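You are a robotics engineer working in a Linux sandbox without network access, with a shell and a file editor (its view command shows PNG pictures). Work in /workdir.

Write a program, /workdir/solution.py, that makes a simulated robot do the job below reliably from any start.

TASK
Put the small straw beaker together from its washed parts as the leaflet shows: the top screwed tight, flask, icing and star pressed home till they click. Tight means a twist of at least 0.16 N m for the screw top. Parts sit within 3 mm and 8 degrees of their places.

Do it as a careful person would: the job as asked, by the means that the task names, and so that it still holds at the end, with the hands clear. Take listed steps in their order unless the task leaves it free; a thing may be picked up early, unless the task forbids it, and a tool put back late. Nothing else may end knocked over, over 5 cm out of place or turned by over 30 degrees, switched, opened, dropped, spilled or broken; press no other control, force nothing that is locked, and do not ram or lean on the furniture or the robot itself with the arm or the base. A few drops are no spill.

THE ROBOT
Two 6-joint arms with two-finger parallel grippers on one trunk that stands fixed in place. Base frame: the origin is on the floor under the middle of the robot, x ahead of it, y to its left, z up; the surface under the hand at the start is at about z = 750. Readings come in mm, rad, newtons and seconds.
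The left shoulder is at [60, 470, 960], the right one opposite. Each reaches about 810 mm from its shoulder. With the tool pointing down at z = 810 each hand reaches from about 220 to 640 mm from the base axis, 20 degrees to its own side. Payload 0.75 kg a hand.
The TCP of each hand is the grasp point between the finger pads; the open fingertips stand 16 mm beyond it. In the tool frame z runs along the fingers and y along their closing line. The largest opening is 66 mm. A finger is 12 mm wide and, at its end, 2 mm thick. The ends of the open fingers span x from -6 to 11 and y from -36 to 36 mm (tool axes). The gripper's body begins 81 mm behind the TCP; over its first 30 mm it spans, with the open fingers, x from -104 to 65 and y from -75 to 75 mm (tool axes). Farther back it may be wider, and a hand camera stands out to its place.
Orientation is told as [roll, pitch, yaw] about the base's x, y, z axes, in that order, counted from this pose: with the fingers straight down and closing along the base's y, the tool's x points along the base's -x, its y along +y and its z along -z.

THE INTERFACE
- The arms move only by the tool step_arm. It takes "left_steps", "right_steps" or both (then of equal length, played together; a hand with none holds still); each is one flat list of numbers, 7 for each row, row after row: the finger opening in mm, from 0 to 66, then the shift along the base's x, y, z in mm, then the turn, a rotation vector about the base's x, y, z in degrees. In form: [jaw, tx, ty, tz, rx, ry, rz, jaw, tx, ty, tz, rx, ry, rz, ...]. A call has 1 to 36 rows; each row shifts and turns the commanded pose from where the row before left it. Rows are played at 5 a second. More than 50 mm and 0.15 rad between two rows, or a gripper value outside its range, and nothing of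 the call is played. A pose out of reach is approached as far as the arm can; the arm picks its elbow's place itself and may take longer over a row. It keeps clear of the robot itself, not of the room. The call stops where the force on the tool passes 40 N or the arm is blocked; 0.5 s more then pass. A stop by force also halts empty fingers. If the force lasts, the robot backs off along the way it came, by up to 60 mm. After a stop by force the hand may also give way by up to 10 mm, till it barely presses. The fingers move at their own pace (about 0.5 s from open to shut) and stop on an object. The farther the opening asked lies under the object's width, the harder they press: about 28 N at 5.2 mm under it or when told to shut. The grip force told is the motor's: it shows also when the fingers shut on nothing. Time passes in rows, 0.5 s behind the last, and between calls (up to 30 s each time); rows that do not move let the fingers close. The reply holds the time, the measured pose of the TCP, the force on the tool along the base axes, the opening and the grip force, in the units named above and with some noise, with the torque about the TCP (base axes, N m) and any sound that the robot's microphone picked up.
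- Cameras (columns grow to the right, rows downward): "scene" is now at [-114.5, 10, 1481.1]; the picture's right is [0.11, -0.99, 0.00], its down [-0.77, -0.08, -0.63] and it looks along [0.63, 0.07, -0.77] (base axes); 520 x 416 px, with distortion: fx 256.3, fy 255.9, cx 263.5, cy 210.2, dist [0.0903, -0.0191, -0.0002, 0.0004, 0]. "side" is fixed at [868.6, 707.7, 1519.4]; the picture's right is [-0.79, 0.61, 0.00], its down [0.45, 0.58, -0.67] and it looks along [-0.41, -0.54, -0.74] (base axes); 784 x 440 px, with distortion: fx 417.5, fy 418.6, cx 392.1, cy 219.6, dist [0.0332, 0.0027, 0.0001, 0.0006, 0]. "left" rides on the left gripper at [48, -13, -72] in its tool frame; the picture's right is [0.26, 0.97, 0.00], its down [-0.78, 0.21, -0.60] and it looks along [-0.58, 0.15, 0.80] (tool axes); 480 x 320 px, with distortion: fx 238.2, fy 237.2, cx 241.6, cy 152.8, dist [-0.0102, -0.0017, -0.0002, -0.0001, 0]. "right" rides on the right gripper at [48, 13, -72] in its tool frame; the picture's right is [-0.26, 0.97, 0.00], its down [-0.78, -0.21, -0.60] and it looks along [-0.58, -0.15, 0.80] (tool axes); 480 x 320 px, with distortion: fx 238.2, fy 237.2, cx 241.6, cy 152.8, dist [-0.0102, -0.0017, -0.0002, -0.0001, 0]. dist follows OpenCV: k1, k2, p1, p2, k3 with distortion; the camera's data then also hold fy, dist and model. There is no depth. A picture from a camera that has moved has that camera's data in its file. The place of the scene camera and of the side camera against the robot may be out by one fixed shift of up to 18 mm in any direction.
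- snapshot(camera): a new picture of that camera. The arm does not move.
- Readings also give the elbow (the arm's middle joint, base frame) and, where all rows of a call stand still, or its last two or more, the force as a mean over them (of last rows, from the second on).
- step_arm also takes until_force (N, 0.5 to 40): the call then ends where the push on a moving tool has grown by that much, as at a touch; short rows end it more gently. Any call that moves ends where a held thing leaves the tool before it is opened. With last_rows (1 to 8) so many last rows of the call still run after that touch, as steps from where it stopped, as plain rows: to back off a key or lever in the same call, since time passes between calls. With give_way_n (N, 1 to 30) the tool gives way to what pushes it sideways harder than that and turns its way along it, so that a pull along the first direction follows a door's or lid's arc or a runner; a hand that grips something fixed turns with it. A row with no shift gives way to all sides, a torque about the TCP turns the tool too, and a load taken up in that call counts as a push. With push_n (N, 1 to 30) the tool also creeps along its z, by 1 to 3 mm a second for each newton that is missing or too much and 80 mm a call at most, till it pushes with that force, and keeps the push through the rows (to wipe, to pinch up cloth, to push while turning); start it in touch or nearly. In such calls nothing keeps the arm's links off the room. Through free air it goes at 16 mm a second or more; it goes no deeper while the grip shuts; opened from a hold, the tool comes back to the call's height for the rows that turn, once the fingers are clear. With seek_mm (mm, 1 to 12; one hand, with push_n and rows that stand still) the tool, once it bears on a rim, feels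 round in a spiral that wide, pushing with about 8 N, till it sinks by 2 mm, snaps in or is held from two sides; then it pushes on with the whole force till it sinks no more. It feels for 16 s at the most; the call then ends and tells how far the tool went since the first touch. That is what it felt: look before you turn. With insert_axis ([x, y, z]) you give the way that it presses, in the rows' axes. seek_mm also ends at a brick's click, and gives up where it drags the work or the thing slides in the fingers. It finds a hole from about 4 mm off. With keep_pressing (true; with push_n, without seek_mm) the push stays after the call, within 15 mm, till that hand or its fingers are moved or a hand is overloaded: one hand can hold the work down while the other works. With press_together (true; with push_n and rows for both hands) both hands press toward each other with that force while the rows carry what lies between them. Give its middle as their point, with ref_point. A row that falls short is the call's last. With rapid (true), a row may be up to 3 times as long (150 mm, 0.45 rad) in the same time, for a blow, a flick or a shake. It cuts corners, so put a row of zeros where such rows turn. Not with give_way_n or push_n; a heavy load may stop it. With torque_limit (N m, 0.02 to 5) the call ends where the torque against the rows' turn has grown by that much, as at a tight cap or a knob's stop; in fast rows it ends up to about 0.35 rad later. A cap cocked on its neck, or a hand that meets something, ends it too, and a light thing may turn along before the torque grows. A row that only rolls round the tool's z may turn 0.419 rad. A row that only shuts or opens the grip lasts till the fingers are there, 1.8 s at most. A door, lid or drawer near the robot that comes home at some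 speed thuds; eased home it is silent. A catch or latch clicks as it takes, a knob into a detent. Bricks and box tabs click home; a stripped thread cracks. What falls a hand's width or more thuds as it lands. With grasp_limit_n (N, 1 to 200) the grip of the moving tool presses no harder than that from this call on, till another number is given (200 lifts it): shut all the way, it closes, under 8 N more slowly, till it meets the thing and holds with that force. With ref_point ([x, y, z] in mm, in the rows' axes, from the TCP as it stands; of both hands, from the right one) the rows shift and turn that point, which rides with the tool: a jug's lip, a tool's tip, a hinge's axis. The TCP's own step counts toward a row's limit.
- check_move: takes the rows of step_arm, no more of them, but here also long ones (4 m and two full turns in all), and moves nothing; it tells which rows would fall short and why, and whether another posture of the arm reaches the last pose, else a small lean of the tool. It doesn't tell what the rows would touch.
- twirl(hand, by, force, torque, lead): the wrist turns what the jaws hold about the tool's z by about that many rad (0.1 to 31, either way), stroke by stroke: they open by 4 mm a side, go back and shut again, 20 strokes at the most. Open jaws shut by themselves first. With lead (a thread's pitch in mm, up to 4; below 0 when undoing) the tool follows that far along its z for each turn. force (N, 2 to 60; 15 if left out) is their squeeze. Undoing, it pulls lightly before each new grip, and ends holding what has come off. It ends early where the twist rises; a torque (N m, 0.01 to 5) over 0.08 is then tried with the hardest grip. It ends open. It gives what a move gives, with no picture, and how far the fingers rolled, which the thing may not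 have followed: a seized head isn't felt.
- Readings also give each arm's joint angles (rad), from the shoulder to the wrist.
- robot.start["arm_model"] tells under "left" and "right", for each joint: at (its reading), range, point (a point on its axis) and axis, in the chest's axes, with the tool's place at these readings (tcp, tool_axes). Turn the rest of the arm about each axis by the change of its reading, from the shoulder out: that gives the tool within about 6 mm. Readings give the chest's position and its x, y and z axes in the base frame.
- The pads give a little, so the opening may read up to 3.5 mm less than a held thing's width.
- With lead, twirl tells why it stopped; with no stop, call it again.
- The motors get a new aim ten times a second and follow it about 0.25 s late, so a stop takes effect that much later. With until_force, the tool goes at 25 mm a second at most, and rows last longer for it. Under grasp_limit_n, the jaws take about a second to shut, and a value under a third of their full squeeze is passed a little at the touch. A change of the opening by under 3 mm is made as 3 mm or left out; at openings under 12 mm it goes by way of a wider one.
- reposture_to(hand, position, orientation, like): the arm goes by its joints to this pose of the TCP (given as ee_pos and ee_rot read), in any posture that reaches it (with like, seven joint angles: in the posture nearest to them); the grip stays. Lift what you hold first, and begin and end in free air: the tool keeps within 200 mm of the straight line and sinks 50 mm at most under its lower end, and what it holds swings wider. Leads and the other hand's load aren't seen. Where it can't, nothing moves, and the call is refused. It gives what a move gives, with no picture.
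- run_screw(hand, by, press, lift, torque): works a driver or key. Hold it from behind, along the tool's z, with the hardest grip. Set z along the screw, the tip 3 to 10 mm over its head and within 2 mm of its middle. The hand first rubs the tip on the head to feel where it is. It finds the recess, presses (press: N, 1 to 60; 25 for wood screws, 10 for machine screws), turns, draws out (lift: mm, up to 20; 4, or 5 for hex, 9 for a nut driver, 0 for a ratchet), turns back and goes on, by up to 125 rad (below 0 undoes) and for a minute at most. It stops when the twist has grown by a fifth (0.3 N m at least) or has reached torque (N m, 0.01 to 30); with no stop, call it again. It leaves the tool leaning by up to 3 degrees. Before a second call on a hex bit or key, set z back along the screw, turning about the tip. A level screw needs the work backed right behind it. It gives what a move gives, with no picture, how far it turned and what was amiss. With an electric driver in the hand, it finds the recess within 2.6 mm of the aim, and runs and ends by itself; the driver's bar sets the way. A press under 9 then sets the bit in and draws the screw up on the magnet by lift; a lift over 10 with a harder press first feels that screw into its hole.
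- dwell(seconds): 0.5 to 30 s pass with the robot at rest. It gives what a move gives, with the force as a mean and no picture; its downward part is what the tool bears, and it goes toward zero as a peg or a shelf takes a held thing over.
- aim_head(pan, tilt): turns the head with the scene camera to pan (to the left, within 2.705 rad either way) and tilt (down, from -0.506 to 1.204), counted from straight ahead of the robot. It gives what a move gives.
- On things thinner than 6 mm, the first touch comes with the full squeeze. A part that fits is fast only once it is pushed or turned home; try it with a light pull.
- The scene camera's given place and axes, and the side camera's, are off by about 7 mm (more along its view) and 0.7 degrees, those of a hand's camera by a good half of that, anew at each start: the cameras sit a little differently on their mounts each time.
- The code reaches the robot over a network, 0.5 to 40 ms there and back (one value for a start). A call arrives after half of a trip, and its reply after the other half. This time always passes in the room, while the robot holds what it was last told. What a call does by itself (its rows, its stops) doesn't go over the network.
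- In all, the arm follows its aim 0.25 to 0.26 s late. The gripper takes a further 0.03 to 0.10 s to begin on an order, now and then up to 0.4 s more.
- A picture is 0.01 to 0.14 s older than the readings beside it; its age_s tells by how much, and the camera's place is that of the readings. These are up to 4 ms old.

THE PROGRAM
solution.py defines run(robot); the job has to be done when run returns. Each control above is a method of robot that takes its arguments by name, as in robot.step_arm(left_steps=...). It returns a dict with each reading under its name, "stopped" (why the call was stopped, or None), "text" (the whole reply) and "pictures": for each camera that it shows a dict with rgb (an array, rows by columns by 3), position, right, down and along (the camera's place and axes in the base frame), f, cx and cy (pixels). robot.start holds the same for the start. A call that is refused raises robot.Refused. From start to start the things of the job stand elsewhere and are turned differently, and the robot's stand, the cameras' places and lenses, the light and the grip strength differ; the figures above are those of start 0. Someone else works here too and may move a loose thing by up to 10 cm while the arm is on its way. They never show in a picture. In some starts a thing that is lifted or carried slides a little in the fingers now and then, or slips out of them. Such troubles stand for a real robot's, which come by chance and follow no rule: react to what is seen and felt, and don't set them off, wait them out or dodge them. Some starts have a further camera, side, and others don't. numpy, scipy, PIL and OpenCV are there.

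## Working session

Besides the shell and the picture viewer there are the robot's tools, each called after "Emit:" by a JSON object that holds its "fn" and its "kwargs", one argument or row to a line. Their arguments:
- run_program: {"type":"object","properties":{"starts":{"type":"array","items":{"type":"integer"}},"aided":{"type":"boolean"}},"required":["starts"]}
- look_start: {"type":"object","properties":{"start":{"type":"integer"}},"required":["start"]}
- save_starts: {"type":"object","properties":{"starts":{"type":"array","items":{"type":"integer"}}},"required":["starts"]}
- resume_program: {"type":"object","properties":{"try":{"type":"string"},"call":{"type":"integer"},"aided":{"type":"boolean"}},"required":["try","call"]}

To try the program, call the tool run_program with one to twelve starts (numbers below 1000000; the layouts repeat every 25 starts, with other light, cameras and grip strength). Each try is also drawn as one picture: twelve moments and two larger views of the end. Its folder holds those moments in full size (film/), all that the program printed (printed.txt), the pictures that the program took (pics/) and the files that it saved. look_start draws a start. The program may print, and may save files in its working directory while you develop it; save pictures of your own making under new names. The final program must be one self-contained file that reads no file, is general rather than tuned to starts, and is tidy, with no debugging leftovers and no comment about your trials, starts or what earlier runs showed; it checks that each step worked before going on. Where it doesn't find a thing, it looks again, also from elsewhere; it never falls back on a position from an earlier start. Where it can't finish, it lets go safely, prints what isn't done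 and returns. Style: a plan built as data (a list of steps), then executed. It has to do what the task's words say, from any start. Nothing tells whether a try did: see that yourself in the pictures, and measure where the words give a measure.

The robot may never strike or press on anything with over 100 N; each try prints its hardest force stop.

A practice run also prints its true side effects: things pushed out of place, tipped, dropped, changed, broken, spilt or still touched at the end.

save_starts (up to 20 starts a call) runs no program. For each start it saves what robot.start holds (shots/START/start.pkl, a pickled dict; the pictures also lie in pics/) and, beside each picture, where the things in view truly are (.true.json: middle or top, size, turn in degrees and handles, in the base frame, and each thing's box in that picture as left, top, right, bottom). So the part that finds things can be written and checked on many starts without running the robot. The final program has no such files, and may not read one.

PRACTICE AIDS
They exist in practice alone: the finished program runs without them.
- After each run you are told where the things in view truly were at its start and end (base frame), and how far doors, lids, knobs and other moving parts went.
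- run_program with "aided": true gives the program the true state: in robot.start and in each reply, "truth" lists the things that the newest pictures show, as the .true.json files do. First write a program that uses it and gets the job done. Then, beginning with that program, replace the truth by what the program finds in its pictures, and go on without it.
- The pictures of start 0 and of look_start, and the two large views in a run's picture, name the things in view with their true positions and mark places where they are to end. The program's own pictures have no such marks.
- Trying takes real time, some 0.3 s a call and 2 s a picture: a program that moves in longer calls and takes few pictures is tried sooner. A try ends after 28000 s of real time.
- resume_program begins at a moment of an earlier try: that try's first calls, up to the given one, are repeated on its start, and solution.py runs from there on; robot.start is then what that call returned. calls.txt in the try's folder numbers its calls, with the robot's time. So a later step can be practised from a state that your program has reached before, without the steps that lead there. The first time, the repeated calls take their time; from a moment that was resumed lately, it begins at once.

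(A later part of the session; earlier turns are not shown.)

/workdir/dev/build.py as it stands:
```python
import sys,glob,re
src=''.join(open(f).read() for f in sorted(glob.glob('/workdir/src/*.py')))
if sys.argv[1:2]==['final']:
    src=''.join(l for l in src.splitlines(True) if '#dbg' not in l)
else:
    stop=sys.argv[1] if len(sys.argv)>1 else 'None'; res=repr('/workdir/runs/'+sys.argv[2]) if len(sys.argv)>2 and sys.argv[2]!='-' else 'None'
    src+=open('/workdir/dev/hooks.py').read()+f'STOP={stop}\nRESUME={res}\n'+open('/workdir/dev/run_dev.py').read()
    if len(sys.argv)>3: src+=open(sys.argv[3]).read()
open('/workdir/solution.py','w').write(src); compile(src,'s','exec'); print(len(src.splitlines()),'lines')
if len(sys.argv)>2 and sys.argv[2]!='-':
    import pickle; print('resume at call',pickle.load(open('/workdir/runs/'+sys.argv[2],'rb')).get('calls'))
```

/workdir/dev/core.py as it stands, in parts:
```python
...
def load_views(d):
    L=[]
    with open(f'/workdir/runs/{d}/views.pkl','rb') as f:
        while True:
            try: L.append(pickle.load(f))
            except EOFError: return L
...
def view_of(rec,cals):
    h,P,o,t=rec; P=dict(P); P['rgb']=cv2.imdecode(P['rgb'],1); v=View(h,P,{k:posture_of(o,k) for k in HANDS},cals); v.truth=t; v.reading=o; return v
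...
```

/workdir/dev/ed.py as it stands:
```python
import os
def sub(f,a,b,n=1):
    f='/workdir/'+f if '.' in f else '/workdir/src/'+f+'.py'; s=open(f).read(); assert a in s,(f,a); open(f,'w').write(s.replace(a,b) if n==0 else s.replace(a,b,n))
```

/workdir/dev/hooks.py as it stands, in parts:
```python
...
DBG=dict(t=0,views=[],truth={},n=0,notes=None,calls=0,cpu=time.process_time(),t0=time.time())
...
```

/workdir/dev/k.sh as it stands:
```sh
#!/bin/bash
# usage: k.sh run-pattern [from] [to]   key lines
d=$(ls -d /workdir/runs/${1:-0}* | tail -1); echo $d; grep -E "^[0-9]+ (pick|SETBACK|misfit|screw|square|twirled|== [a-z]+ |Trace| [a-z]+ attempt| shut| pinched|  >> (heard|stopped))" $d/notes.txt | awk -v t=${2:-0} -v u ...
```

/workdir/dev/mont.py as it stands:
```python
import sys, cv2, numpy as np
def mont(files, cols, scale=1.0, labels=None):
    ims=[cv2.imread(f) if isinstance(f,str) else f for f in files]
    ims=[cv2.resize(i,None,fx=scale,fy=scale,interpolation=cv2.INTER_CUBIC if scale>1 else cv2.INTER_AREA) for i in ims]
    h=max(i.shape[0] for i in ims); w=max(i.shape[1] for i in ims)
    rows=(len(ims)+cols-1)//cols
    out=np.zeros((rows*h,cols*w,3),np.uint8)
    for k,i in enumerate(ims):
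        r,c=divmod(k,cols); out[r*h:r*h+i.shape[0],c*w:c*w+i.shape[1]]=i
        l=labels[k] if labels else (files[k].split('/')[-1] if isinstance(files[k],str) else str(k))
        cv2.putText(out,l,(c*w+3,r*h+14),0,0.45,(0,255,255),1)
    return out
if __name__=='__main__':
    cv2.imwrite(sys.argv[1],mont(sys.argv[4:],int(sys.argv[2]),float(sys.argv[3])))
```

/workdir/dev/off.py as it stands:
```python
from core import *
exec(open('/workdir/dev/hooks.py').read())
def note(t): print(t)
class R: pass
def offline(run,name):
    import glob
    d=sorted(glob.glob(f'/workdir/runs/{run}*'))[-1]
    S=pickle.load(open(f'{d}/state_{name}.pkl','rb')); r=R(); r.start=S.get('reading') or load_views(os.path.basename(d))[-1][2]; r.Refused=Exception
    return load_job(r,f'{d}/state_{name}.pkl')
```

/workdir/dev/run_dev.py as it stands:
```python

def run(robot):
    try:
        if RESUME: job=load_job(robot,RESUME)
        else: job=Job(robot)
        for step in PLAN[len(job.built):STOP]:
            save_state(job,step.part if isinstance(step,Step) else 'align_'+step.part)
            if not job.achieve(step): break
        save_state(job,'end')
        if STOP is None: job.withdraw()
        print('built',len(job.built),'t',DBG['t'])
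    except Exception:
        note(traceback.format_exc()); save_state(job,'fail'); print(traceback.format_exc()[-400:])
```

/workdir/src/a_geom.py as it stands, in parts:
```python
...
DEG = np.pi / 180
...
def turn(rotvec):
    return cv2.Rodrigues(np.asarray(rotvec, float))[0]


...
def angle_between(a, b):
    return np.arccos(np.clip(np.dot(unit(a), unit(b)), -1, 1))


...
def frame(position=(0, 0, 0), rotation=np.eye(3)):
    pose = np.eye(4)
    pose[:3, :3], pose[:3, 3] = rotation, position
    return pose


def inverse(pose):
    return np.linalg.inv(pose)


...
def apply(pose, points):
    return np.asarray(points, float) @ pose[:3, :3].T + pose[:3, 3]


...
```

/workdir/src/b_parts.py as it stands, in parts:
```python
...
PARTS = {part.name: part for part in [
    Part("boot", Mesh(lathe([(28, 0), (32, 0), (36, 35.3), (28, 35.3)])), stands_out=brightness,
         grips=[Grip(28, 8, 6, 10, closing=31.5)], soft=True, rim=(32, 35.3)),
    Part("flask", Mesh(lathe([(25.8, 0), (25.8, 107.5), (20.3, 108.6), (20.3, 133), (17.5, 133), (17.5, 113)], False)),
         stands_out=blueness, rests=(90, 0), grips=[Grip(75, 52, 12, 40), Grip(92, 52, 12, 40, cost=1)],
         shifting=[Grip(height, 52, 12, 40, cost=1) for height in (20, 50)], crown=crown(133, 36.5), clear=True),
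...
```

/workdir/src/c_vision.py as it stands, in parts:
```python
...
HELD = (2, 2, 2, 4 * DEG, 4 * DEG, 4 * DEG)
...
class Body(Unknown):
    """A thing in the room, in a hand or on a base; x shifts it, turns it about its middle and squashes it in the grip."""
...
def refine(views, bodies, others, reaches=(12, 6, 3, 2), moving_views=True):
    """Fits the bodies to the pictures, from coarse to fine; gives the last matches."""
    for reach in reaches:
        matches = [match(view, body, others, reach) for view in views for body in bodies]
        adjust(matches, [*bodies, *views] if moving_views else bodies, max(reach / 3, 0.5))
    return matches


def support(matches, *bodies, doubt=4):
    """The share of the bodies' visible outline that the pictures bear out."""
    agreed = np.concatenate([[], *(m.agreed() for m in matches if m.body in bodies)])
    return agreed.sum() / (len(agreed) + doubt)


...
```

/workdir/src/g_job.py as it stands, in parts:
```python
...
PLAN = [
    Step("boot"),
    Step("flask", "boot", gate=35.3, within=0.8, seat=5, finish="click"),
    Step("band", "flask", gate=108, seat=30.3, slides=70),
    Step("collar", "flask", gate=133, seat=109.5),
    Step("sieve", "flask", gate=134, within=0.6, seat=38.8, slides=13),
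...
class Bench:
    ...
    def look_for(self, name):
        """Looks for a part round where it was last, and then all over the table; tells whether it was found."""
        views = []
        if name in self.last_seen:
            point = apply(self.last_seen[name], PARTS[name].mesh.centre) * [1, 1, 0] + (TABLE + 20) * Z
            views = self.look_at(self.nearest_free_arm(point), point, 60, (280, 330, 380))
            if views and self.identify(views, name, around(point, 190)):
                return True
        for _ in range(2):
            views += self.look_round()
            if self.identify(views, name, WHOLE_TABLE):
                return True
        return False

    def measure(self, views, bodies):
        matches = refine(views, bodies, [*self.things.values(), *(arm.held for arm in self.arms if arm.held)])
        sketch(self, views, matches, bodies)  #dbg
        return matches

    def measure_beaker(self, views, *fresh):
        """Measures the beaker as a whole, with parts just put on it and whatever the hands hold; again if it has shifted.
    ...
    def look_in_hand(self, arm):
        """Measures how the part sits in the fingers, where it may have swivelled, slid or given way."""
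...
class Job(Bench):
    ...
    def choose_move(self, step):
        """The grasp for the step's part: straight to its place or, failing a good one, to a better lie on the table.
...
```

```bash
cd /workdir; R=runs/047_start214; ls $R/state*; python dev/mont.py view/a.png 2 0.75 $R/m020_0_flask.jpg $R/m023_0_flask.jpg $R/m023_1_flask.jpg $R/m023_2_flask.jpg
```

```text
runs/047_start214/state_band.pkl
runs/047_start214/state_boot.pkl
runs/047_start214/state_collar.pkl
runs/047_start214/state_end.pkl
runs/047_start214/state_flask.pkl
runs/047_start214/state_seal.pkl
runs/047_start214/state_setback1135.pkl
runs/047_start214/state_setback1275.pkl
runs/047_start214/state_setback1409.pkl
runs/047_start214/state_setback164.pkl
runs/047_start214/state_setback558.pkl
runs/047_start214/state_setback688.pkl
runs/047_start214/state_setback837.pkl
runs/047_start214/state_setback992.pkl
runs/047_start214/state_sieve.pkl
runs/047_start214/state_surveyed.pkl
```

View /workdir/view/a.png

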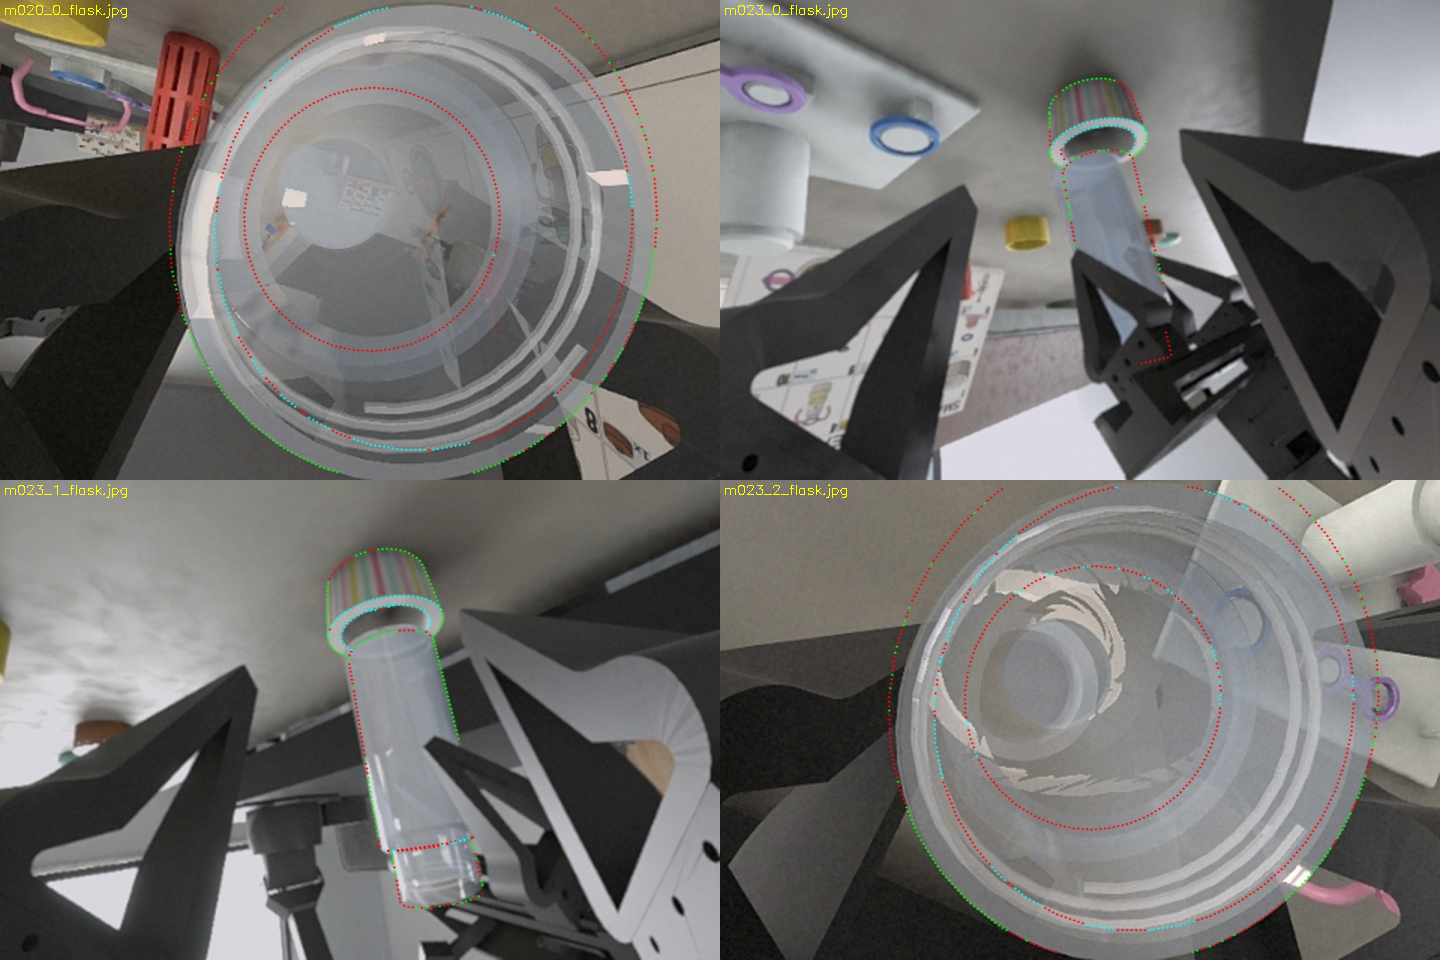

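```bash
cd /workdir/dev; cat > t9.py <<'EOF'
from off import *
import core,time
core.note=lambda t:None; core.DBG=DBG; core.sketch=lambda *a:None; core.dbg_yaw=lambda s:0
job=offline('047_start214','flask'); step=PLAN[1]; cals={a.hand:a.calibration for a in job.arms}; L=load_views('047_start214')
m=job.choose_move(step); arm=m.arm; print(arm.hand,m.hold.lean,m.hold.grip.height)
job.things.pop('flask'); arm.hold=m.hold; arm.held=Body(PARTS['flask'],m.hold.pose,HELD,arm.hand)
v=view_of(L[19],cals); job.rig.reading=v.reading; job.rig.view=lambda h:v
def rep(tag,s=None,v=None):
    P=arm.held_pose; t=v.truth['flask']; print(tag,s and {k:round(x,2) for k,x in s.items()},'tilt',round(angle_between(P[:3,2],Z)/DEG,1),t['tilt'],(t['centre']-apply(P,PARTS['flask'].mesh.centre)).round(1),(v.truth['boot']['centre']-job.things['boot'].centre).round(1), (inverse(m.hold.pose)@arm.held.pose)[:3,2:].T.round(2))
job.look_in_hand(arm); rep('hand',None,v); h0=arm.held; base=dict(job.things)
V=[view_of(L[i],cals) for i in (20,21,22)]; job.rig.reading=V[2].reading
rep('all',job.measure_beaker(V),V[2])
for name,h in (('seen',h0),('planned',Body(PARTS['flask'],m.hold.pose,HELD,arm.hand))):
    arm.held=h; job.things=dict(base)
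    rep(name+' side',job.measure_beaker(V[:2]),V[2]); rep(' again',job.measure_beaker(V[:2]),V[2]); rep(' then all',job.measure_beaker(V),V[2])
EOF
python t9.py
```

```text
left -30 75
hand None tilt 90.5 90 [-5.  -2.6 -4.1] [-2.7 -2.4 -2.5] [[ 0.03  0.01  1.  ]
 [-3.79  2.09  3.07]]
all {'beaker': np.float64(0.7), 'boot': np.float64(0.7), 'flask': np.float64(0.71)} tilt 7.5 7 [-4.2 -2.1 -1.7] [-4.3 -0.1 -1.7] [[ 0.02  0.02  1.  ]
 [-2.64  1.22  3.11]]
seen side {'beaker': np.float64(0.7), 'boot': np.float64(0.7), 'flask': np.float64(0.73)} tilt 8.7 7 [-3.4 -1.4 -1.3] [-4.2  0.1 -1.6] [[ 0.02  0.04  1.  ]
 [-3.14  0.43  2.87]]
 again {'beaker': np.float64(0.7), 'boot': np.float64(0.7), 'flask': np.float64(0.75)} tilt 8.7 7 [-3.4 -1.4 -1.3] [-4.2  0.1 -1.6] [[ 0.02  0.04  1.  ]
 [-3.14  0.39  2.85]]
 then all {'beaker': np.float64(0.7), 'boot': np.float64(0.7), 'flask': np.float64(0.49)} tilt 8.7 7 [-3.5 -1.5 -1.2] [-4.2 -0.  -1.5] [[ 0.02  0.04  1.  ]
 [-3.08  0.3   2.71]]
planned side {'beaker': np.float64(0.7), 'boot': np.float64(0.7), 'flask': np.float64(0.73)} tilt 8.7 7 [-3.4 -1.6 -1.2] [-4.2 -0.  -1.5] [[ 0.02  0.04  1.  ]
 [-2.99  0.35  2.72]]
 again {'beaker': np.float64(0.7), 'boot': np.float64(0.7), 'flask': np.float64(0.72)} tilt 8.8 7 [-3.4 -1.4 -1.3] [-4.2  0.1 -1.6] [[ 0.02  0.04  1.  ]
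 [-3.2   0.34  2.86]]
 then all {'beaker': np.float64(0.7), 'boot': np.float64(0.7), 'flask': np.float64(0.51)} tilt 8.8 7 [-3.4 -1.5 -1.2] [-4.2  0.  -1.5] [[ 0.02  0.04  1.  ]
 [-3.22  0.29  2.76]]
```

```bash
cd /workdir/dev; cat > e1.py <<'EOF'
from ed import sub
sub('g_job', '''            self.look_in_hand(arm)
            seen = self.measure_beaker(views)
        if seen[step.part] < 0.4:''', '''            self.look_in_hand(arm)
            for chosen in (views, views[:-1], views):
                seen = self.measure_beaker(chosen)
                if seen[step.part] >= 0.55:
                    break
        if seen[step.part] < 0.4:''')
EOF
python e1.py; cat >> t9.py <<'EOF'
print()
for sw,dz in ((-7,5),(7,5),(-10,-4),(10,0)):
    pad=m.hold.grip.pad
    arm.held=Body(PARTS['flask'],frame(pad+dz*Z,turn(sw*DEG*Y))@frame(-pad)@m.hold.pose,HELD,arm.hand); job.things=dict(base)
    rep(f'{sw} all',job.measure_beaker(V),V[2]); rep(' side',job.measure_beaker(V[:2]),V[2])
EOF
python t9.py | tail -17 | cut -c1-150 | grep tilt
```

```text
-7 all {'beaker': np.float64(0.67), 'boot': np.float64(0.67), 'flask': np.float64(0.31)} tilt 5.2 7 [-7.4 -4.9  5.7] [-4.1  0.1 -1.9] [[-0.01 -0.12  0
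 side {'beaker': np.float64(0.7), 'boot': np.float64(0.7), 'flask': np.float64(0.43)} tilt 5.4 7 [-5.  -2.8  6.5] [-4.4  0.2 -1.7] [[ 0.   -0.03  1.  
7 all {'beaker': np.float64(0.7), 'boot': np.float64(0.7), 'flask': np.float64(0.4)} tilt 9.4 7 [-7.7 -6.8  5.1] [-4.5  0.6 -2. ] [[-0.05  0.09  0.99]
 side {'beaker': np.float64(0.71), 'boot': np.float64(0.71), 'flask': np.float64(0.38)} tilt 9.0 7 [-6.2 -5.5  6.1] [-4.4  0.2 -1.8] [[-0.04  0.09  1.
-10 all {'beaker': np.float64(0.71), 'boot': np.float64(0.71), 'flask': np.float64(0.31)} tilt 5.6 7 [-4.2 -4.5 -2. ] [-4.1  0.3 -1.9] [[-0.02 -0.14  
 side {'beaker': np.float64(0.71), 'boot': np.float64(0.71), 'flask': np.float64(0.56)} tilt 5.6 7 [-4.1 -2.5 -1.2] [-4.2  0.1 -1.7] [[ 0.   -0.02  1.
10 all {'beaker': np.float64(0.71), 'boot': np.float64(0.71), 'flask': np.float64(0.28)} tilt 14.1 7 [-7.1 -6.1  1. ] [-4.3  0.  -1.5] [[ -0.02   0.17
 side {'beaker': np.float64(0.71), 'boot': np.float64(0.71), 'flask': np.float64(0.58)} tilt 9.5 7 [-3.6 -2.3 -0.9] [-4.3  0.1 -1.7] [[-0.01  0.09  1.
```

```bash
cd /workdir/dev; cat > e1.py <<'EOF'
from ed import sub
sub('g_job', '''        if seen[step.part] < 0.55:
            arm.held = held
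            self.look_in_hand(arm)
            for chosen in (views, views[:-1], views):
                seen = self.measure_beaker(chosen)
                if seen[step.part] >= 0.55:
                    break
''', '''        for chosen in (views[-1:], views[:-1]):
            if seen[step.part] < 0.55:
                arm.held = held
                self.look_in_hand(arm, chosen)
                seen = self.measure_beaker(views)
''')
sub('g_job', '''    def look_in_hand(self, arm):
        """Measures how the part sits in the fingers, where it may have swivelled, slid or given way."""
        view, held, pad = self.rig.view(arm.hand), arm.held, arm.hold.grip.pad
''', '''    def look_in_hand(self, arm, views=()):
        """Measures how the part sits in the fingers, where it may have swivelled, slid or given way."""
        views, held, pad = views or [self.rig.view(arm.hand)], arm.held, arm.hold.grip.pad
''')
sub('g_job', "support(refine([view], [guess], []), guess), guess)", "support(refine(views, [guess], []), guess), guess)")
sub('g_job', "if support(self.measure([view], [arm.held]), arm.held) < 0.3:", "if support(self.measure(views, [arm.held]), arm.held) < 0.3:")
EOF
python e1.py; python - <<'EOF'
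s=open('t9.py').read()
s=s[:s.index("    rep(f'{sw} all'")]+'''    h=arm.held; rep(f'{sw} all',job.measure_beaker(V),V[2])
    for ch in (V[2:],V[:2]):
        arm.held=h; t=time.time(); job.look_in_hand(arm,ch); rep(f'  {len(ch)} {time.time()-t:.0f}s',job.measure_beaker(V),V[2])
'''
open('t9.py','w').write(s)
EOF
python t9.py | tail -25 | sed 's/np.float64//g' | cut -c1-130 | grep tilt
```

```text
-7 all {'beaker': (0.67), 'boot': (0.67), 'flask': (0.31)} tilt 5.2 7 [-7.4 -4.9  5.7] [-4.1  0.1 -1.9] [[-0.01 -0.12  0.99]
  1 1s {'beaker': (0.71), 'boot': (0.71), 'flask': (0.42)} tilt 8.3 7 [-6.5 -5.4  2.1] [-4.6  0.6 -1.9] [[-0.02  0.06  1.  ]
  2 1s {'beaker': (0.7), 'boot': (0.7), 'flask': (0.46)} tilt 8.6 7 [-3.5 -1.6 -1.4] [-4.2 -0.  -1.6] [[ 0.02  0.04  1.  ]
7 all {'beaker': (0.7), 'boot': (0.7), 'flask': (0.4)} tilt 9.4 7 [-7.7 -6.8  5.1] [-4.5  0.6 -2. ] [[-0.05  0.09  0.99]
  1 1s {'beaker': (0.71), 'boot': (0.71), 'flask': (0.45)} tilt 10.3 7 [-8.3 -8.2  4.7] [-4.6  0.5 -2. ] [[ -0.06   0.11   0.99]
  2 0s {'beaker': (0.7), 'boot': (0.7), 'flask': (0.5)} tilt 8.5 7 [-3.7 -1.6 -1.4] [-4.3 -0.1 -1.6] [[ 0.02  0.04  1.  ]
-10 all {'beaker': (0.71), 'boot': (0.71), 'flask': (0.31)} tilt 5.6 7 [-4.2 -4.5 -2. ] [-4.1  0.3 -1.9] [[-0.02 -0.14  0.99]
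  1 2s {'beaker': (0.69), 'boot': (0.69), 'flask': (0.47)} tilt 5.0 7 [-3.3 -3.   3. ] [-4.4 -0.1 -1.6] [[-0.01 -0.01  1.  ]
  2 1s {'beaker': (0.7), 'boot': (0.7), 'flask': (0.47)} tilt 8.5 7 [-3.6 -1.6 -1.4] [-4.3 -0.1 -1.6] [[ 0.02  0.04  1.  ]
10 all {'beaker': (0.71), 'boot': (0.71), 'flask': (0.28)} tilt 14.1 7 [-7.1 -6.1  1. ] [-4.3  0.  -1.5] [[ -0.02   0.17   0.98]
  1 2s {'beaker': (0.7), 'boot': (0.7), 'flask': (0.33)} tilt 4.9 7 [-6.6 -3.2  6.1] [-4.3  0.2 -1.9] [[ 0.   -0.07  1.  ]
  2 1s {'beaker': (0.7), 'boot': (0.7), 'flask': (0.48)} tilt 8.7 7 [-3.4 -1.5 -1.3] [-4.2 -0.1 -1.5] [[ 0.02  0.04  1.  ]
```

```bash
cd /workdir; python dev/build.py None 047_start210/state_setback875.pkl; ls runs/047_start210 | grep -v jpg
```

```text
2456 lines
resume at call 875
calls.txt
film
film.png
joints.pkl
notes.txt
pics
printed.txt
solution.py
state_band.pkl
state_boot.pkl
state_collar.pkl
state_end.pkl
state_flask.pkl
state_loop.pkl
state_seal.pkl
state_setback1049.pkl
state_setback1107.pkl
state_setback1165.pkl
state_setback1223.pkl
state_setback875.pkl
state_setback933.pkl
state_setback991.pkl
state_sieve.pkl
state_straw.pkl
state_surveyed.pkl
state_top.pkl
views.pkl
```

Emit:
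{"fn": "resume_program", "kwargs": {
  "try": "047_start210",
  "call": 875,
  "aided": true
}}

```text
start 210: the program ran to its end; ended at 1421 s after 223 calls; force stops 0; side effects: none; picture: runs/053_start210/film.png
truly, at the start (base frame, mm): striped boot middle [438.0, 216.0, 767.0], turned 163.0 degrees; grip band middle [387.0, 412.0, 766.0], turned 65.0 degrees; handle collar middle [690.0, -218.0, 782.0], turned 113.0 degrees; fruit sieve middle [562.0, 151.0, 801.0], turned -145.0 degrees; seal ring middle [510.0, -95.0, 774.0], turned -90.0 degrees; straw middle [595.0, -285.0, 828.0], turned -90.0 degrees; carrying loop middle [510.0, -189.0, 774.0], turned -90.0 degrees; small flask middle [540.0, 18.0, 776.0], turned 15.0 degrees; screw top middle [337.0, 119.0, 770.0], turned -162.0 degrees; icing dome middle [569.0, 407.0, 759.0], turned -169.0 degrees; small star cap middle [370.0, -76.0, 757.0], turned 97.0 degrees; drying board middle [550.0, -190.0, 791.0], turned -90.0 degrees
truly, at the end (base frame, mm): striped boot middle [298.0, 10.0, 767.0], turned 164.0 degrees; grip band middle [298.0, 10.0, 801.0], turned 49.0 degrees; handle collar middle [297.0, 11.0, 837.0], turned 176.0 degrees; fruit sieve middle [298.0, 10.0, 845.0], turned 173.0 degrees; seal ring middle [298.0, 11.0, 894.0], turned -101.0 degrees; straw middle [298.0, 10.0, 876.0], turned -40.0 degrees; carrying loop middle [273.0, 12.0, 903.0], turned 175.0 degrees; small flask middle [298.0, 10.0, 822.0], turned -63.0 degrees; screw top middle [298.0, 10.0, 893.0], turned 179.0 degrees; icing dome middle [298.0, 10.0, 915.0], turned 148.0 degrees; small star cap middle [298.0, 10.0, 953.0], turned 177.0 degrees
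built 11 t 1420.5
```

```bash
cd /workdir; dev/k.sh 053_start210 | cut -c1-700; mkdir -p dev/bak; cp -r src dev/bak/src_053; python dev/build.py None
```

```text
/workdir/runs/053_start210

0 == loop call 875 real 1595 | misfit loop [10.2 1.3 20.8 1.2] closer look 0.96 | 1152 pick loop left cost 0.9 lean 0 open 54 | shut 29.4 | loop attempt 0: 7.1 of 11.6 left; [-0.4 -0.4 0. ] | hop attempt 0: 0.0 | misfit loop [0.6 0.2 0.7 0.2] support 0.89
1224 == icing call 939 real 1677 | 1224 pick icing left cost 2.5 lean 0 open 66.0 | shut 49.6 | icing attempt 0: 19.7 of 25.0 left; [0.3 0.2 0. ] | hop attempt 0: 2.5 | >> heard: snap | misfit icing [0.1 0.7 1.4 0. ] support 0.88
1311 == star call 1017 real 1781 | 1311 pick star right cost 7.6 lean 80 open 64 | shut 38.6 | star attempt 0: 15.7 of 20.0 left; [-0.8 0.5 0. ] | hop attempt 0: 1.5 | >> heard: snap | misfit star [-0.6 1.1 0.8 0.7] support 0.81 | misfit line loop [-1.9] collar 176.2/176.0 loop 175.5/175.0 star 177.4/177.0 | misfit line collar [ 1.1 -1.1] collar 176.2/176.0 loop 175.1/175.0 star 177.3/177.0
1410 == end call 1096 real 1905
2456 lines
```

Emit:
{"fn": "run_program", "kwargs": {
  "starts": [218,220,221,222,224,225,226,227,228,229,230,239],
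  "aided": true
}}

```text
start 218: the program ran to its end; ended at 1483 s after 1104 calls; force stops 0; side effects: none; picture: runs/054_start218/film.png
truly, at the start (base frame, mm): striped boot middle [550.0, 150.0, 767.0], turned -148.0 degrees; grip band middle [574.0, 259.0, 766.0], turned -124.0 degrees; handle collar middle [692.0, -207.0, 782.0], turned 17.0 degrees; fruit sieve middle [472.0, 297.0, 801.0], turned -13.0 degrees; seal ring middle [513.0, -37.0, 774.0], turned -92.0 degrees; straw middle [591.0, -230.0, 828.0], turned -92.0 degrees; carrying loop middle [510.0, -131.0, 774.0], turned -92.0 degrees; small flask middle [357.0, 366.0, 776.0], turned -154.0 degrees; screw top middle [362.0, 213.0, 770.0], turned -85.0 degrees; icing dome middle [644.0, 398.0, 759.0], turned 39.0 degrees; small star cap middle [326.0, -118.0, 757.0], turned -37.0 degrees; drying board middle [549.0, -133.0, 791.0], turned -92.0 degrees
truly, at the end (base frame, mm): striped boot middle [288.0, -21.0, 767.0], turned -119.0 degrees; grip band middle [288.0, -21.0, 801.0], turned -166.0 degrees; handle collar middle [289.0, -22.0, 837.0], turned 177.0 degrees; fruit sieve middle [289.0, -22.0, 845.0], turned -50.0 degrees; seal ring middle [288.0, -22.0, 894.0], turned -80.0 degrees; straw middle [289.0, -21.0, 875.0], turned -42.0 degrees; carrying loop middle [265.0, -20.0, 903.0], turned 178.0 degrees; small flask middle [288.0, -21.0, 822.0], turned -167.0 degrees; screw top middle [288.0, -21.0, 893.0], turned 166.0 degrees; icing dome middle [288.0, -21.0, 915.0], turned 139.0 degrees; small star cap middle [288.0, -21.0, 953.0], turned 177.0 degrees
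sieve: the sieve is not found where it was seen
sieve: no hand can take the sieve to its place
sieve: the beaker has been moved
icing: the left arm was stopped: stopped in row 15 (left hand): the held thing left the tool; the commanded pose is now the measured one
built 11 t 1482.8

start 220: the program ran to its end; ended at 478 s after 362 calls; force stops 0; side effects: none; picture: runs/054_start220/film.png
truly, at the start (base frame, mm): striped boot middle [582.0, 293.0, 767.0], turned -19.0 degrees; grip band middle [346.0, 512.0, 766.0], turned 95.0 degrees; handle collar middle [669.0, -200.0, 782.0], turned -93.0 degrees; fruit sieve middle [631.0, 648.0, 801.0], turned -77.0 degrees; seal ring middle [487.0, 38.0, 774.0], turned -86.0 degrees; straw middle [586.0, -145.0, 828.0], turned -86.0 degrees; carrying loop middle [494.0, -56.0, 774.0], turned -86.0 degrees; small flask middle [349.0, 253.0, 776.0], turned -80.0 degrees; screw top middle [557.0, 166.0, 770.0], turned 17.0 degrees; icing dome middle [520.0, 510.0, 759.0], turned -93.0 degrees; small star cap middle [375.0, 56.0, 757.0], turned -150.0 degrees; leaflet middle [779.0, 200.0, 883.0], turned -87.0 degrees; drying board middle [534.0, -54.0, 791.0], turned -86.0 degrees
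truly, at the end (base frame, mm): striped boot middle [283.0, -37.0, 767.0], turned -160.0 degrees; grip band middle [346.0, 512.0, 766.0], turned 95.0 degrees; handle collar middle [669.0, -200.0, 782.0], turned -93.0 degrees; fruit sieve middle [631.0, 648.0, 801.0], turned -77.0 degrees; seal ring middle [487.0, 38.0, 774.0], turned -86.0 degrees; straw middle [586.0, -145.0, 828.0], turned -86.0 degrees; carrying loop middle [494.0, -56.0, 774.0], turned -86.0 degrees; small flask middle [283.0, -37.0, 822.0], turned 63.0 degrees; screw top middle [557.0, 166.0, 770.0], turned 17.0 degrees; icing dome middle [520.0, 510.0, 759.0], turned -93.0 degrees; small star cap middle [375.0, 56.0, 757.0], turned -150.0 degrees
flask: the beaker has been moved
band: the fingers missed
band: the fingers missed
band: the fingers missed
band: the fingers missed
band: the fingers missed
band: the fingers missed
band: the fingers missed
built 2 t 478.2

start 221: the program ran to its end; ended at 1153 s after 982 calls; force stops 0; side effects: none; picture: runs/054_start221/film.png
truly, at the start (base frame, mm): striped boot middle [505.0, 480.0, 767.0], turned -2.0 degrees; grip band middle [496.0, 651.0, 766.0], turned -87.0 degrees; handle collar middle [399.0, 28.0, 782.0], turned -176.0 degrees; fruit sieve middle [490.0, 98.0, 801.0], turned 93.0 degrees; seal ring middle [520.0, -15.0, 774.0], turned -90.0 degrees; straw middle [605.0, -205.0, 828.0], turned -90.0 degrees; carrying loop middle [520.0, -109.0, 774.0], turned -90.0 degrees; small flask middle [363.0, 218.0, 776.0], turned -50.0 degrees; screw top middle [515.0, 208.0, 770.0], turned -115.0 degrees; icing dome middle [390.0, 466.0, 759.0], turned 41.0 degrees; small star cap middle [416.0, -148.0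, 757.0], turned -18.0 degrees; leaflet middle [731.0, 258.0, 883.0], turned -98.0 degrees
truly, at the end (base frame, mm): striped boot middle [284.0, -51.0, 767.0], turned -49.0 degrees; grip band middle [285.0, -50.0, 801.0], turned -176.0 degrees; handle collar middle [285.0, -51.0, 837.0], turned 172.0 degrees; fruit sieve middle [284.0, -52.0, 845.0], turned 70.0 degrees; seal ring middle [284.0, -52.0, 894.0], turned -137.0 degrees; straw middle [284.0, -51.0, 876.0], turned -47.0 degrees; carrying loop middle [261.0, -49.0, 903.0], turned 174.0 degrees; small flask middle [284.0, -51.0, 822.0], turned 161.0 degrees; screw top middle [284.0, -51.0, 893.0], turned -132.0 degrees; icing dome middle [284.0, -51.0, 915.0], turned 173.0 degrees; small star cap middle [284.0, -51.0, 953.0], turned 174.0 degrees
band: the fingers missed
star: the beaker has been moved
built 11 t 1153.2

start 222: the program ran to its end; ended at 1178 s after 981 calls; force stops 0; side effects: none; picture: runs/054_start222/film.png
truly, at the start (base frame, mm): striped boot middle [580.0, 254.0, 767.0], turned -97.0 degrees; grip band middle [380.0, 145.0, 766.0], turned -16.0 degrees; handle collar middle [377.0, -2.0, 782.0], turned 150.0 degrees; fruit sieve middle [533.0, 577.0, 801.0], turned -120.0 degrees; seal ring middle [517.0, -76.0, 774.0], turned -92.0 degrees; straw middle [595.0, -269.0, 828.0], turned -92.0 degrees; carrying loop middle [514.0, -170.0, 774.0], turned -92.0 degrees; small flask middle [523.0, 108.0, 776.0], turned 80.0 degrees; screw top middle [368.0, 260.0, 770.0], turned 17.0 degrees; icing dome middle [534.0, 346.0, 759.0], turned -106.0 degrees; small star cap middle [417.0, -142.0, 757.0], turned 63.0 degrees; drying board middle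 [554.0, -172.0, 791.0], turned -92.0 degrees
truly, at the end (base frame, mm): striped boot middle [330.0, -44.0, 767.0], turned -46.0 degrees; grip band middle [330.0, -44.0, 801.0], turned -9.0 degrees; handle collar middle [330.0, -44.0, 837.0], turned 178.0 degrees; fruit sieve middle [330.0, -43.0, 845.0], turned 170.0 degrees; seal ring middle [331.0, -43.0, 894.0], turned -148.0 degrees; straw middle [330.0, -44.0, 876.0], turned -60.0 degrees; carrying loop middle [307.0, -42.0, 903.0], turned 178.0 degrees; small flask middle [330.0, -44.0, 822.0], turned 148.0 degrees; screw top middle [330.0, -44.0, 893.0], turned 59.0 degrees; icing dome middle [330.0, -44.0, 915.0], turned -27.0 degrees; small star cap middle [330.0, -44.0, 953.0], turned 179.0 degrees
boot: the boot is not seen on the beaker
sieve: the beaker has been moved
built 11 t 1178.5

start 224: the program ran to its end; ended at 1264 s after 948 calls; force stops 0; side effects: none; picture: runs/054_start224/film.png
truly, at the start (base frame, mm): striped boot middle [419.0, 449.0, 767.0], turned -9.0 degrees; grip band middle [323.0, 624.0, 766.0], turned 109.0 degrees; handle collar middle [497.0, 115.0, 782.0], turned 175.0 degrees; fruit sieve middle [501.0, 579.0, 801.0], turned -45.0 degrees; seal ring middle [401.0, -10.0, 774.0], turned -120.0 degrees; straw middle [381.0, -217.0, 828.0], turned -120.0 degrees; carrying loop middle [355.0, -92.0, 774.0], turned -120.0 degrees; small flask middle [495.0, 337.0, 776.0], turned -27.0 degrees; screw top middle [475.0, 260.0, 770.0], turned -3.0 degrees; icing dome middle [418.0, 592.0, 759.0], turned 32.0 degrees; small star cap middle [502.0, -52.0, 765.0], turned -116.0 degrees; drying board middle [389.0, -112.0, 791.0], turned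 -120.0 degrees; leaflet middle [719.0, 237.0, 883.0], turned -82.0 degrees
truly, at the end (base frame, mm): striped boot middle [304.0, 27.0, 767.0], turned -19.0 degrees; grip band middle [304.0, 26.0, 801.0], turned 87.0 degrees; handle collar middle [304.0, 26.0, 837.0], turned -178.0 degrees; fruit sieve middle [304.0, 27.0, 845.0], turned -130.0 degrees; seal ring middle [304.0, 27.0, 894.0], turned -101.0 degrees; straw middle [304.0, 27.0, 875.0], turned -142.0 degrees; carrying loop middle [280.0, 25.0, 902.0], turned -177.0 degrees; small flask middle [304.0, 27.0, 822.0], turned 43.0 degrees; screw top middle [304.0, 27.0, 892.0], turned -101.0 degrees; icing dome middle [304.0, 27.0, 914.0], turned -28.0 degrees; small star cap middle [304.0, 27.0, 953.0], turned -175.0 degrees; drying board middle [390.0, -113.0, 791.0], turned -120.0 degrees
built 11 t 1264.2

start 225: the program ran to its end; ended at 1300 s after 1011 calls; force stops 0; side effects: none; picture: runs/054_start225/film.png
truly, at the start (base frame, mm): striped boot middle [393.0, 200.0, 767.0], turned -32.0 degrees; grip band middle [623.0, 553.0, 766.0], turned 165.0 degrees; handle collar middle [380.0, -79.0, 782.0], turned 105.0 degrees; fruit sieve middle [532.0, 298.0, 801.0], turned 67.0 degrees; seal ring middle [523.0, -30.0, 774.0], turned -95.0 degrees; straw middle [592.0, -226.0, 828.0], turned -95.0 degrees; carrying loop middle [515.0, -123.0, 774.0], turned -95.0 degrees; small flask middle [431.0, 482.0, 776.0], turned -87.0 degrees; screw top middle [542.0, 65.0, 770.0], turned 173.0 degrees; icing dome middle [528.0, 497.0, 759.0], turned -134.0 degrees; small star cap middle [374.0, -298.0, 757.0], turned 24.0 degrees; drying board middle [555.0, -128.0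, 791.0], turned -95.0 degrees
truly, at the end (base frame, mm): striped boot middle [295.0, 41.0, 767.0], turned -12.0 degrees; grip band middle [296.0, 41.0, 801.0], turned 87.0 degrees; handle collar middle [296.0, 41.0, 837.0], turned -1.0 degrees; fruit sieve middle [296.0, 40.0, 845.0], turned 22.0 degrees; seal ring middle [296.0, 40.0, 894.0], turned -88.0 degrees; straw middle [295.0, 40.0, 875.0], turned -62.0 degrees; carrying loop middle [271.0, 41.0, 903.0], turned 178.0 degrees; small flask middle [295.0, 41.0, 822.0], turned -164.0 degrees; screw top middle [295.0, 41.0, 893.0], turned 117.0 degrees; icing dome middle [295.0, 41.0, 915.0], turned 145.0 degrees; small star cap middle [295.0, 41.0, 953.0], turned 179.0 degrees
band: the band is not found where it was seen
sieve: the left arm is at the end of its reach
built 11 t 1299.9

start 226: the program ran to its end; ended at 1077 s after 857 calls; force stops 0; side effects: none; picture: runs/054_start226/film.png
truly, at the start (base frame, mm): striped boot middle [474.0, 183.0, 767.0], turned -105.0 degrees; grip band middle [501.0, 455.0, 766.0], turned 44.0 degrees; handle collar middle [522.0, -237.0, 786.0], turned 84.0 degrees; fruit sieve middle [603.0, 363.0, 801.0], turned -22.0 degrees; seal ring middle [518.0, 33.0, 774.0], turned -91.0 degrees; straw middle [599.0, -159.0, 828.0], turned -91.0 degrees; carrying loop middle [516.0, -61.0, 774.0], turned -91.0 degrees; small flask middle [677.0, 631.0, 776.0], turned 65.0 degrees; screw top middle [408.0, 279.0, 770.0], turned -79.0 degrees; icing dome middle [385.0, 662.0, 759.0], turned 74.0 degrees; small star cap middle [345.0, 183.0, 757.0], turned -56.0 degrees; drying board middle [556.0, -63.0, 791.0], turned -91.0 degrees
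truly, at the end (base frame, mm): striped boot middle [303.0, 2.0, 767.0], turned -133.0 degrees; grip band middle [303.0, 1.0, 801.0], turned 26.0 degrees; handle collar middle [303.0, 2.0, 837.0], turned 9.0 degrees; fruit sieve middle [303.0, 2.0, 845.0], turned -74.0 degrees; seal ring middle [304.0, 2.0, 894.0], turned -95.0 degrees; straw middle [303.0, 2.0, 876.0], turned -57.0 degrees; carrying loop middle [279.0, 0.0, 903.0], turned -172.0 degrees; small flask middle [303.0, 2.0, 822.0], turned 91.0 degrees; screw top middle [303.0, 2.0, 893.0], turned -70.0 degrees; icing dome middle [303.0, 2.0, 915.0], turned 25.0 degrees; small star cap middle [303.0, 2.0, 953.0], turned 7.0 degrees
built 11 t 1076.7

start 227: the program ran to its end; ended at 1257 s after 951 calls; force stops 0; side effects: none; picture: runs/054_start227/film.png
truly, at the start (base frame, mm): striped boot middle [506.0, 286.0, 767.0], turned 8.0 degrees; grip band middle [498.0, 465.0, 766.0], turned 176.0 degrees; handle collar middle [583.0, -108.0, 786.0], turned 14.0 degrees; fruit sieve middle [444.0, 390.0, 801.0], turned 8.0 degrees; seal ring middle [464.0, 20.0, 774.0], turned -105.0 degrees; straw middle [498.0, -185.0, 828.0], turned -105.0 degrees; carrying loop middle [440.0, -71.0, 774.0], turned -105.0 degrees; small flask middle [753.0, 549.0, 776.0], turned 22.0 degrees; screw top middle [448.0, 178.0, 770.0], turned -48.0 degrees; icing dome middle [467.0, 566.0, 759.0], turned 109.0 degrees; small star cap middle [521.0, 25.0, 765.0], turned 61.0 degrees; drying board middle [479.0, -82.0, 791.0], turned -105.0 degrees; leaflet middle [710.0, 258.0, 883.0], turned -90.0 degrees
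truly, at the end (base frame, mm): striped boot middle [295.0, -5.0, 767.0], turned -32.0 degrees; grip band middle [296.0, -5.0, 801.0], turned 161.0 degrees; handle collar middle [295.0, -5.0, 837.0], turned -2.0 degrees; fruit sieve middle [295.0, -5.0, 845.0], turned -42.0 degrees; seal ring middle [295.0, -5.0, 894.0], turned -142.0 degrees; straw middle [295.0, -5.0, 876.0], turned -78.0 degrees; carrying loop middle [271.0, -3.0, 903.0], turned 177.0 degrees; small flask middle [295.0, -5.0, 822.0], turned -170.0 degrees; screw top middle [295.0, -5.0, 893.0], turned -40.0 degrees; icing dome middle [295.0, -5.0, 915.0], turned -59.0 degrees; small star cap middle [295.0, -5.0, 953.0], turned -2.0 degrees
icing: the fingers missed
built 11 t 1257.2

start 228: the program ran to its end; ended at 1608 s after 1148 calls; force stops 0; side effects: none; picture: runs/054_start228/film.png
truly, at the start (base frame, mm): striped boot middle [483.0, 243.0, 767.0], turned 169.0 degrees; grip band middle [367.0, 336.0, 766.0], turned -96.0 degrees; handle collar middle [658.0, -155.0, 765.0], turned 42.0 degrees; fruit sieve middle [561.0, 403.0, 801.0], turned 17.0 degrees; seal ring middle [501.0, -79.0, 774.0], turned -88.0 degrees; straw middle [594.0, -266.0, 828.0], turned -88.0 degrees; carrying loop middle [505.0, -173.0, 774.0], turned -88.0 degrees; small flask middle [371.0, 174.0, 776.0], turned -115.0 degrees; screw top middle [557.0, 99.0, 770.0], turned 160.0 degrees; icing dome middle [578.0, 294.0, 759.0], turned 70.0 degrees; small star cap middle [347.0, -37.0, 757.0], turned -48.0 degrees; drying board middle [545.0, -173.0, 791.0], turned -88.0 degrees; leaflet middle [778.0, 237.0, 883.0], turned -83.0 degrees
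truly, at the end (base frame, mm): striped boot middle [300.0, 31.0, 767.0], turned 126.0 degrees; grip band middle [299.0, 31.0, 801.0], turned -99.0 degrees; handle collar middle [300.0, 31.0, 837.0], turned -172.0 degrees; fruit sieve middle [300.0, 31.0, 845.0], turned -41.0 degrees; seal ring middle [300.0, 31.0, 894.0], turned -92.0 degrees; straw middle [300.0, 31.0, 877.0], turned 73.0 degrees; carrying loop middle [275.0, 28.0, 904.0], turned -172.0 degrees; small flask middle [300.0, 31.0, 822.0], turned 57.0 degrees; screw top middle [300.0, 31.0, 894.0], turned -50.0 degrees; icing dome middle [300.0, 31.0, 916.0], turned 55.0 degrees; small star cap middle [300.0, 31.0, 954.0], turned -173.0 degrees
band: the fingers missed
collar: the collar is out of line
collar: the collar is out of line
built 11 t 1608.1

start 229: the program ran to its end; ended at 1182 s after 913 calls; force stops 0; side effects: none; picture: runs/054_start229/film.png
truly, at the start (base frame, mm): striped boot middle [416.0, 204.0, 767.0], turned -57.0 degrees; grip band middle [271.0, 310.0, 766.0], turned -5.0 degrees; handle collar middle [620.0, -186.0, 782.0], turned 87.0 degrees; fruit sieve middle [399.0, 396.0, 801.0], turned 165.0 degrees; seal ring middle [392.0, -51.0, 774.0], turned -91.0 degrees; straw middle [474.0, -242.0, 828.0], turned -91.0 degrees; carrying loop middle [390.0, -145.0, 774.0], turned -91.0 degrees; small flask middle [320.0, 563.0, 776.0], turned 79.0 degrees; screw top middle [308.0, 133.0, 770.0], turned 26.0 degrees; icing dome middle [454.0, 482.0, 759.0], turned 176.0 degrees; small star cap middle [432.0, 65.0, 757.0], turned -24.0 degrees; drying board middle [430.0, -147.0, 791.0], turned -91.0 degrees
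truly, at the end (base frame, mm): striped boot middle [293.0, 21.0, 767.0], turned -74.0 degrees; grip band middle [293.0, 20.0, 801.0], turned 38.0 degrees; handle collar middle [293.0, 20.0, 837.0], turned 179.0 degrees; fruit sieve middle [294.0, 21.0, 845.0], turned 117.0 degrees; seal ring middle [293.0, 21.0, 894.0], turned -93.0 degrees; carrying loop middle [268.0, 21.0, 903.0], turned 180.0 degrees; small flask middle [293.0, 21.0, 822.0], turned 52.0 degrees; screw top middle [293.0, 21.0, 893.0], turned -34.0 degrees; icing dome middle [293.0, 21.0, 915.0], turned 96.0 degrees; small star cap middle [293.0, 21.0, 953.0], turned -1.0 degrees; drying board middle [429.0, -146.0, 791.0], turned -90.0 degrees
top: the top is not home
built 11 t 1181.6

start 230: the program ran to its end; ended at 1174 s after 978 calls; force stops 0; side effects: none; picture: runs/054_start230/film.png
truly, at the start (base frame, mm): striped boot middle [364.0, 74.0, 767.0], turned 17.0 degrees; grip band middle [452.0, 308.0, 766.0], turned 83.0 degrees; handle collar middle [614.0, -266.0, 782.0], turned 17.0 degrees; fruit sieve middle [475.0, 515.0, 801.0], turned 44.0 degrees; seal ring middle [513.0, -4.0, 774.0], turned -91.0 degrees; straw middle [594.0, -196.0, 828.0], turned -91.0 degrees; carrying loop middle [511.0, -98.0, 774.0], turned -91.0 degrees; small flask middle [484.0, 195.0, 776.0], turned -148.0 degrees; screw top middle [470.0, 81.0, 770.0], turned -76.0 degrees; icing dome middle [379.0, 397.0, 759.0], turned -166.0 degrees; small star cap middle [613.0, -120.0, 765.0], turned -89.0 degrees; drying board middle [551.0, -100.0, 791.0], turned -91.0 degrees; leaflet middle [719.0, 300.0, 883.0], turned -78.0 degrees
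truly, at the end (base frame, mm): striped boot middle [303.0, -5.0, 767.0], turned 23.0 degrees; grip band middle [303.0, -6.0, 801.0], turned 86.0 degrees; handle collar middle [303.0, -5.0, 837.0], turned -106.0 degrees; fruit sieve middle [303.0, -5.0, 845.0], turned -17.0 degrees; seal ring middle [303.0, -5.0, 894.0], turned -89.0 degrees; straw middle [303.0, -5.0, 875.0], turned -60.0 degrees; carrying loop middle [297.0, -28.0, 903.0], turned -105.0 degrees; small flask middle [303.0, -5.0, 822.0], turned 41.0 degrees; screw top middle [303.0, -5.0, 893.0], turned -120.0 degrees; icing dome middle [303.0, -5.0, 915.0], turned 50.0 degrees; small star cap middle [303.0, -5.0, 953.0], turned 76.0 degrees
collar: the fingers missed
top: the beaker has been moved
built 11 t 1173.8

start 239: the program ran to its end; ended at 1261 s after 1047 calls; force stops 0; side effects: none; picture: runs/054_start239/film.png
truly, at the start (base frame, mm): striped boot middle [370.0, 108.0, 767.0], turned -149.0 degrees; grip band middle [483.0, 199.0, 766.0], turned 21.0 degrees; handle collar middle [327.0, -213.0, 782.0], turned -43.0 degrees; fruit sieve middle [522.0, 104.0, 801.0], turned -6.0 degrees; seal ring middle [395.0, -59.0, 774.0], turned -79.0 degrees; straw middle [513.0, -230.0, 828.0], turned -79.0 degrees; carrying loop middle [412.0, -151.0, 774.0], turned -79.0 degrees; small flask middle [599.0, 264.0, 776.0], turned 120.0 degrees; screw top middle [361.0, 372.0, 770.0], turned -23.0 degrees; icing dome middle [356.0, 497.0, 759.0], turned -162.0 degrees; small star cap middle [512.0, -181.0, 765.0], turned -148.0 degrees; drying board middle [451.0, -145.0, 791.0], turned -79.0 degrees
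truly, at the end (base frame, mm): striped boot middle [285.0, 34.0, 767.0], turned -148.0 degrees; grip band middle [286.0, 34.0, 801.0], turned 5.0 degrees; handle collar middle [286.0, 34.0, 837.0], turned 10.0 degrees; fruit sieve middle [285.0, 34.0, 845.0], turned -25.0 degrees; seal ring middle [285.0, 33.0, 894.0], turned -126.0 degrees; straw middle [285.0, 34.0, 876.0], turned -39.0 degrees; carrying loop middle [262.0, 29.0, 903.0], turned -168.0 degrees; small flask middle [285.0, 34.0, 822.0], turned -105.0 degrees; screw top middle [285.0, 34.0, 893.0], turned -44.0 degrees; icing dome middle [285.0, 34.0, 915.0], turned 108.0 degrees; small star cap middle [285.0, 34.0, 953.0], turned -168.0 degrees; drying board middle [450.0, -145.0, 791.0], turned -79.0 degrees
flask: the flask could not be made out in the fingers
collar: the beaker has been moved
built 11 t 1261.0
```

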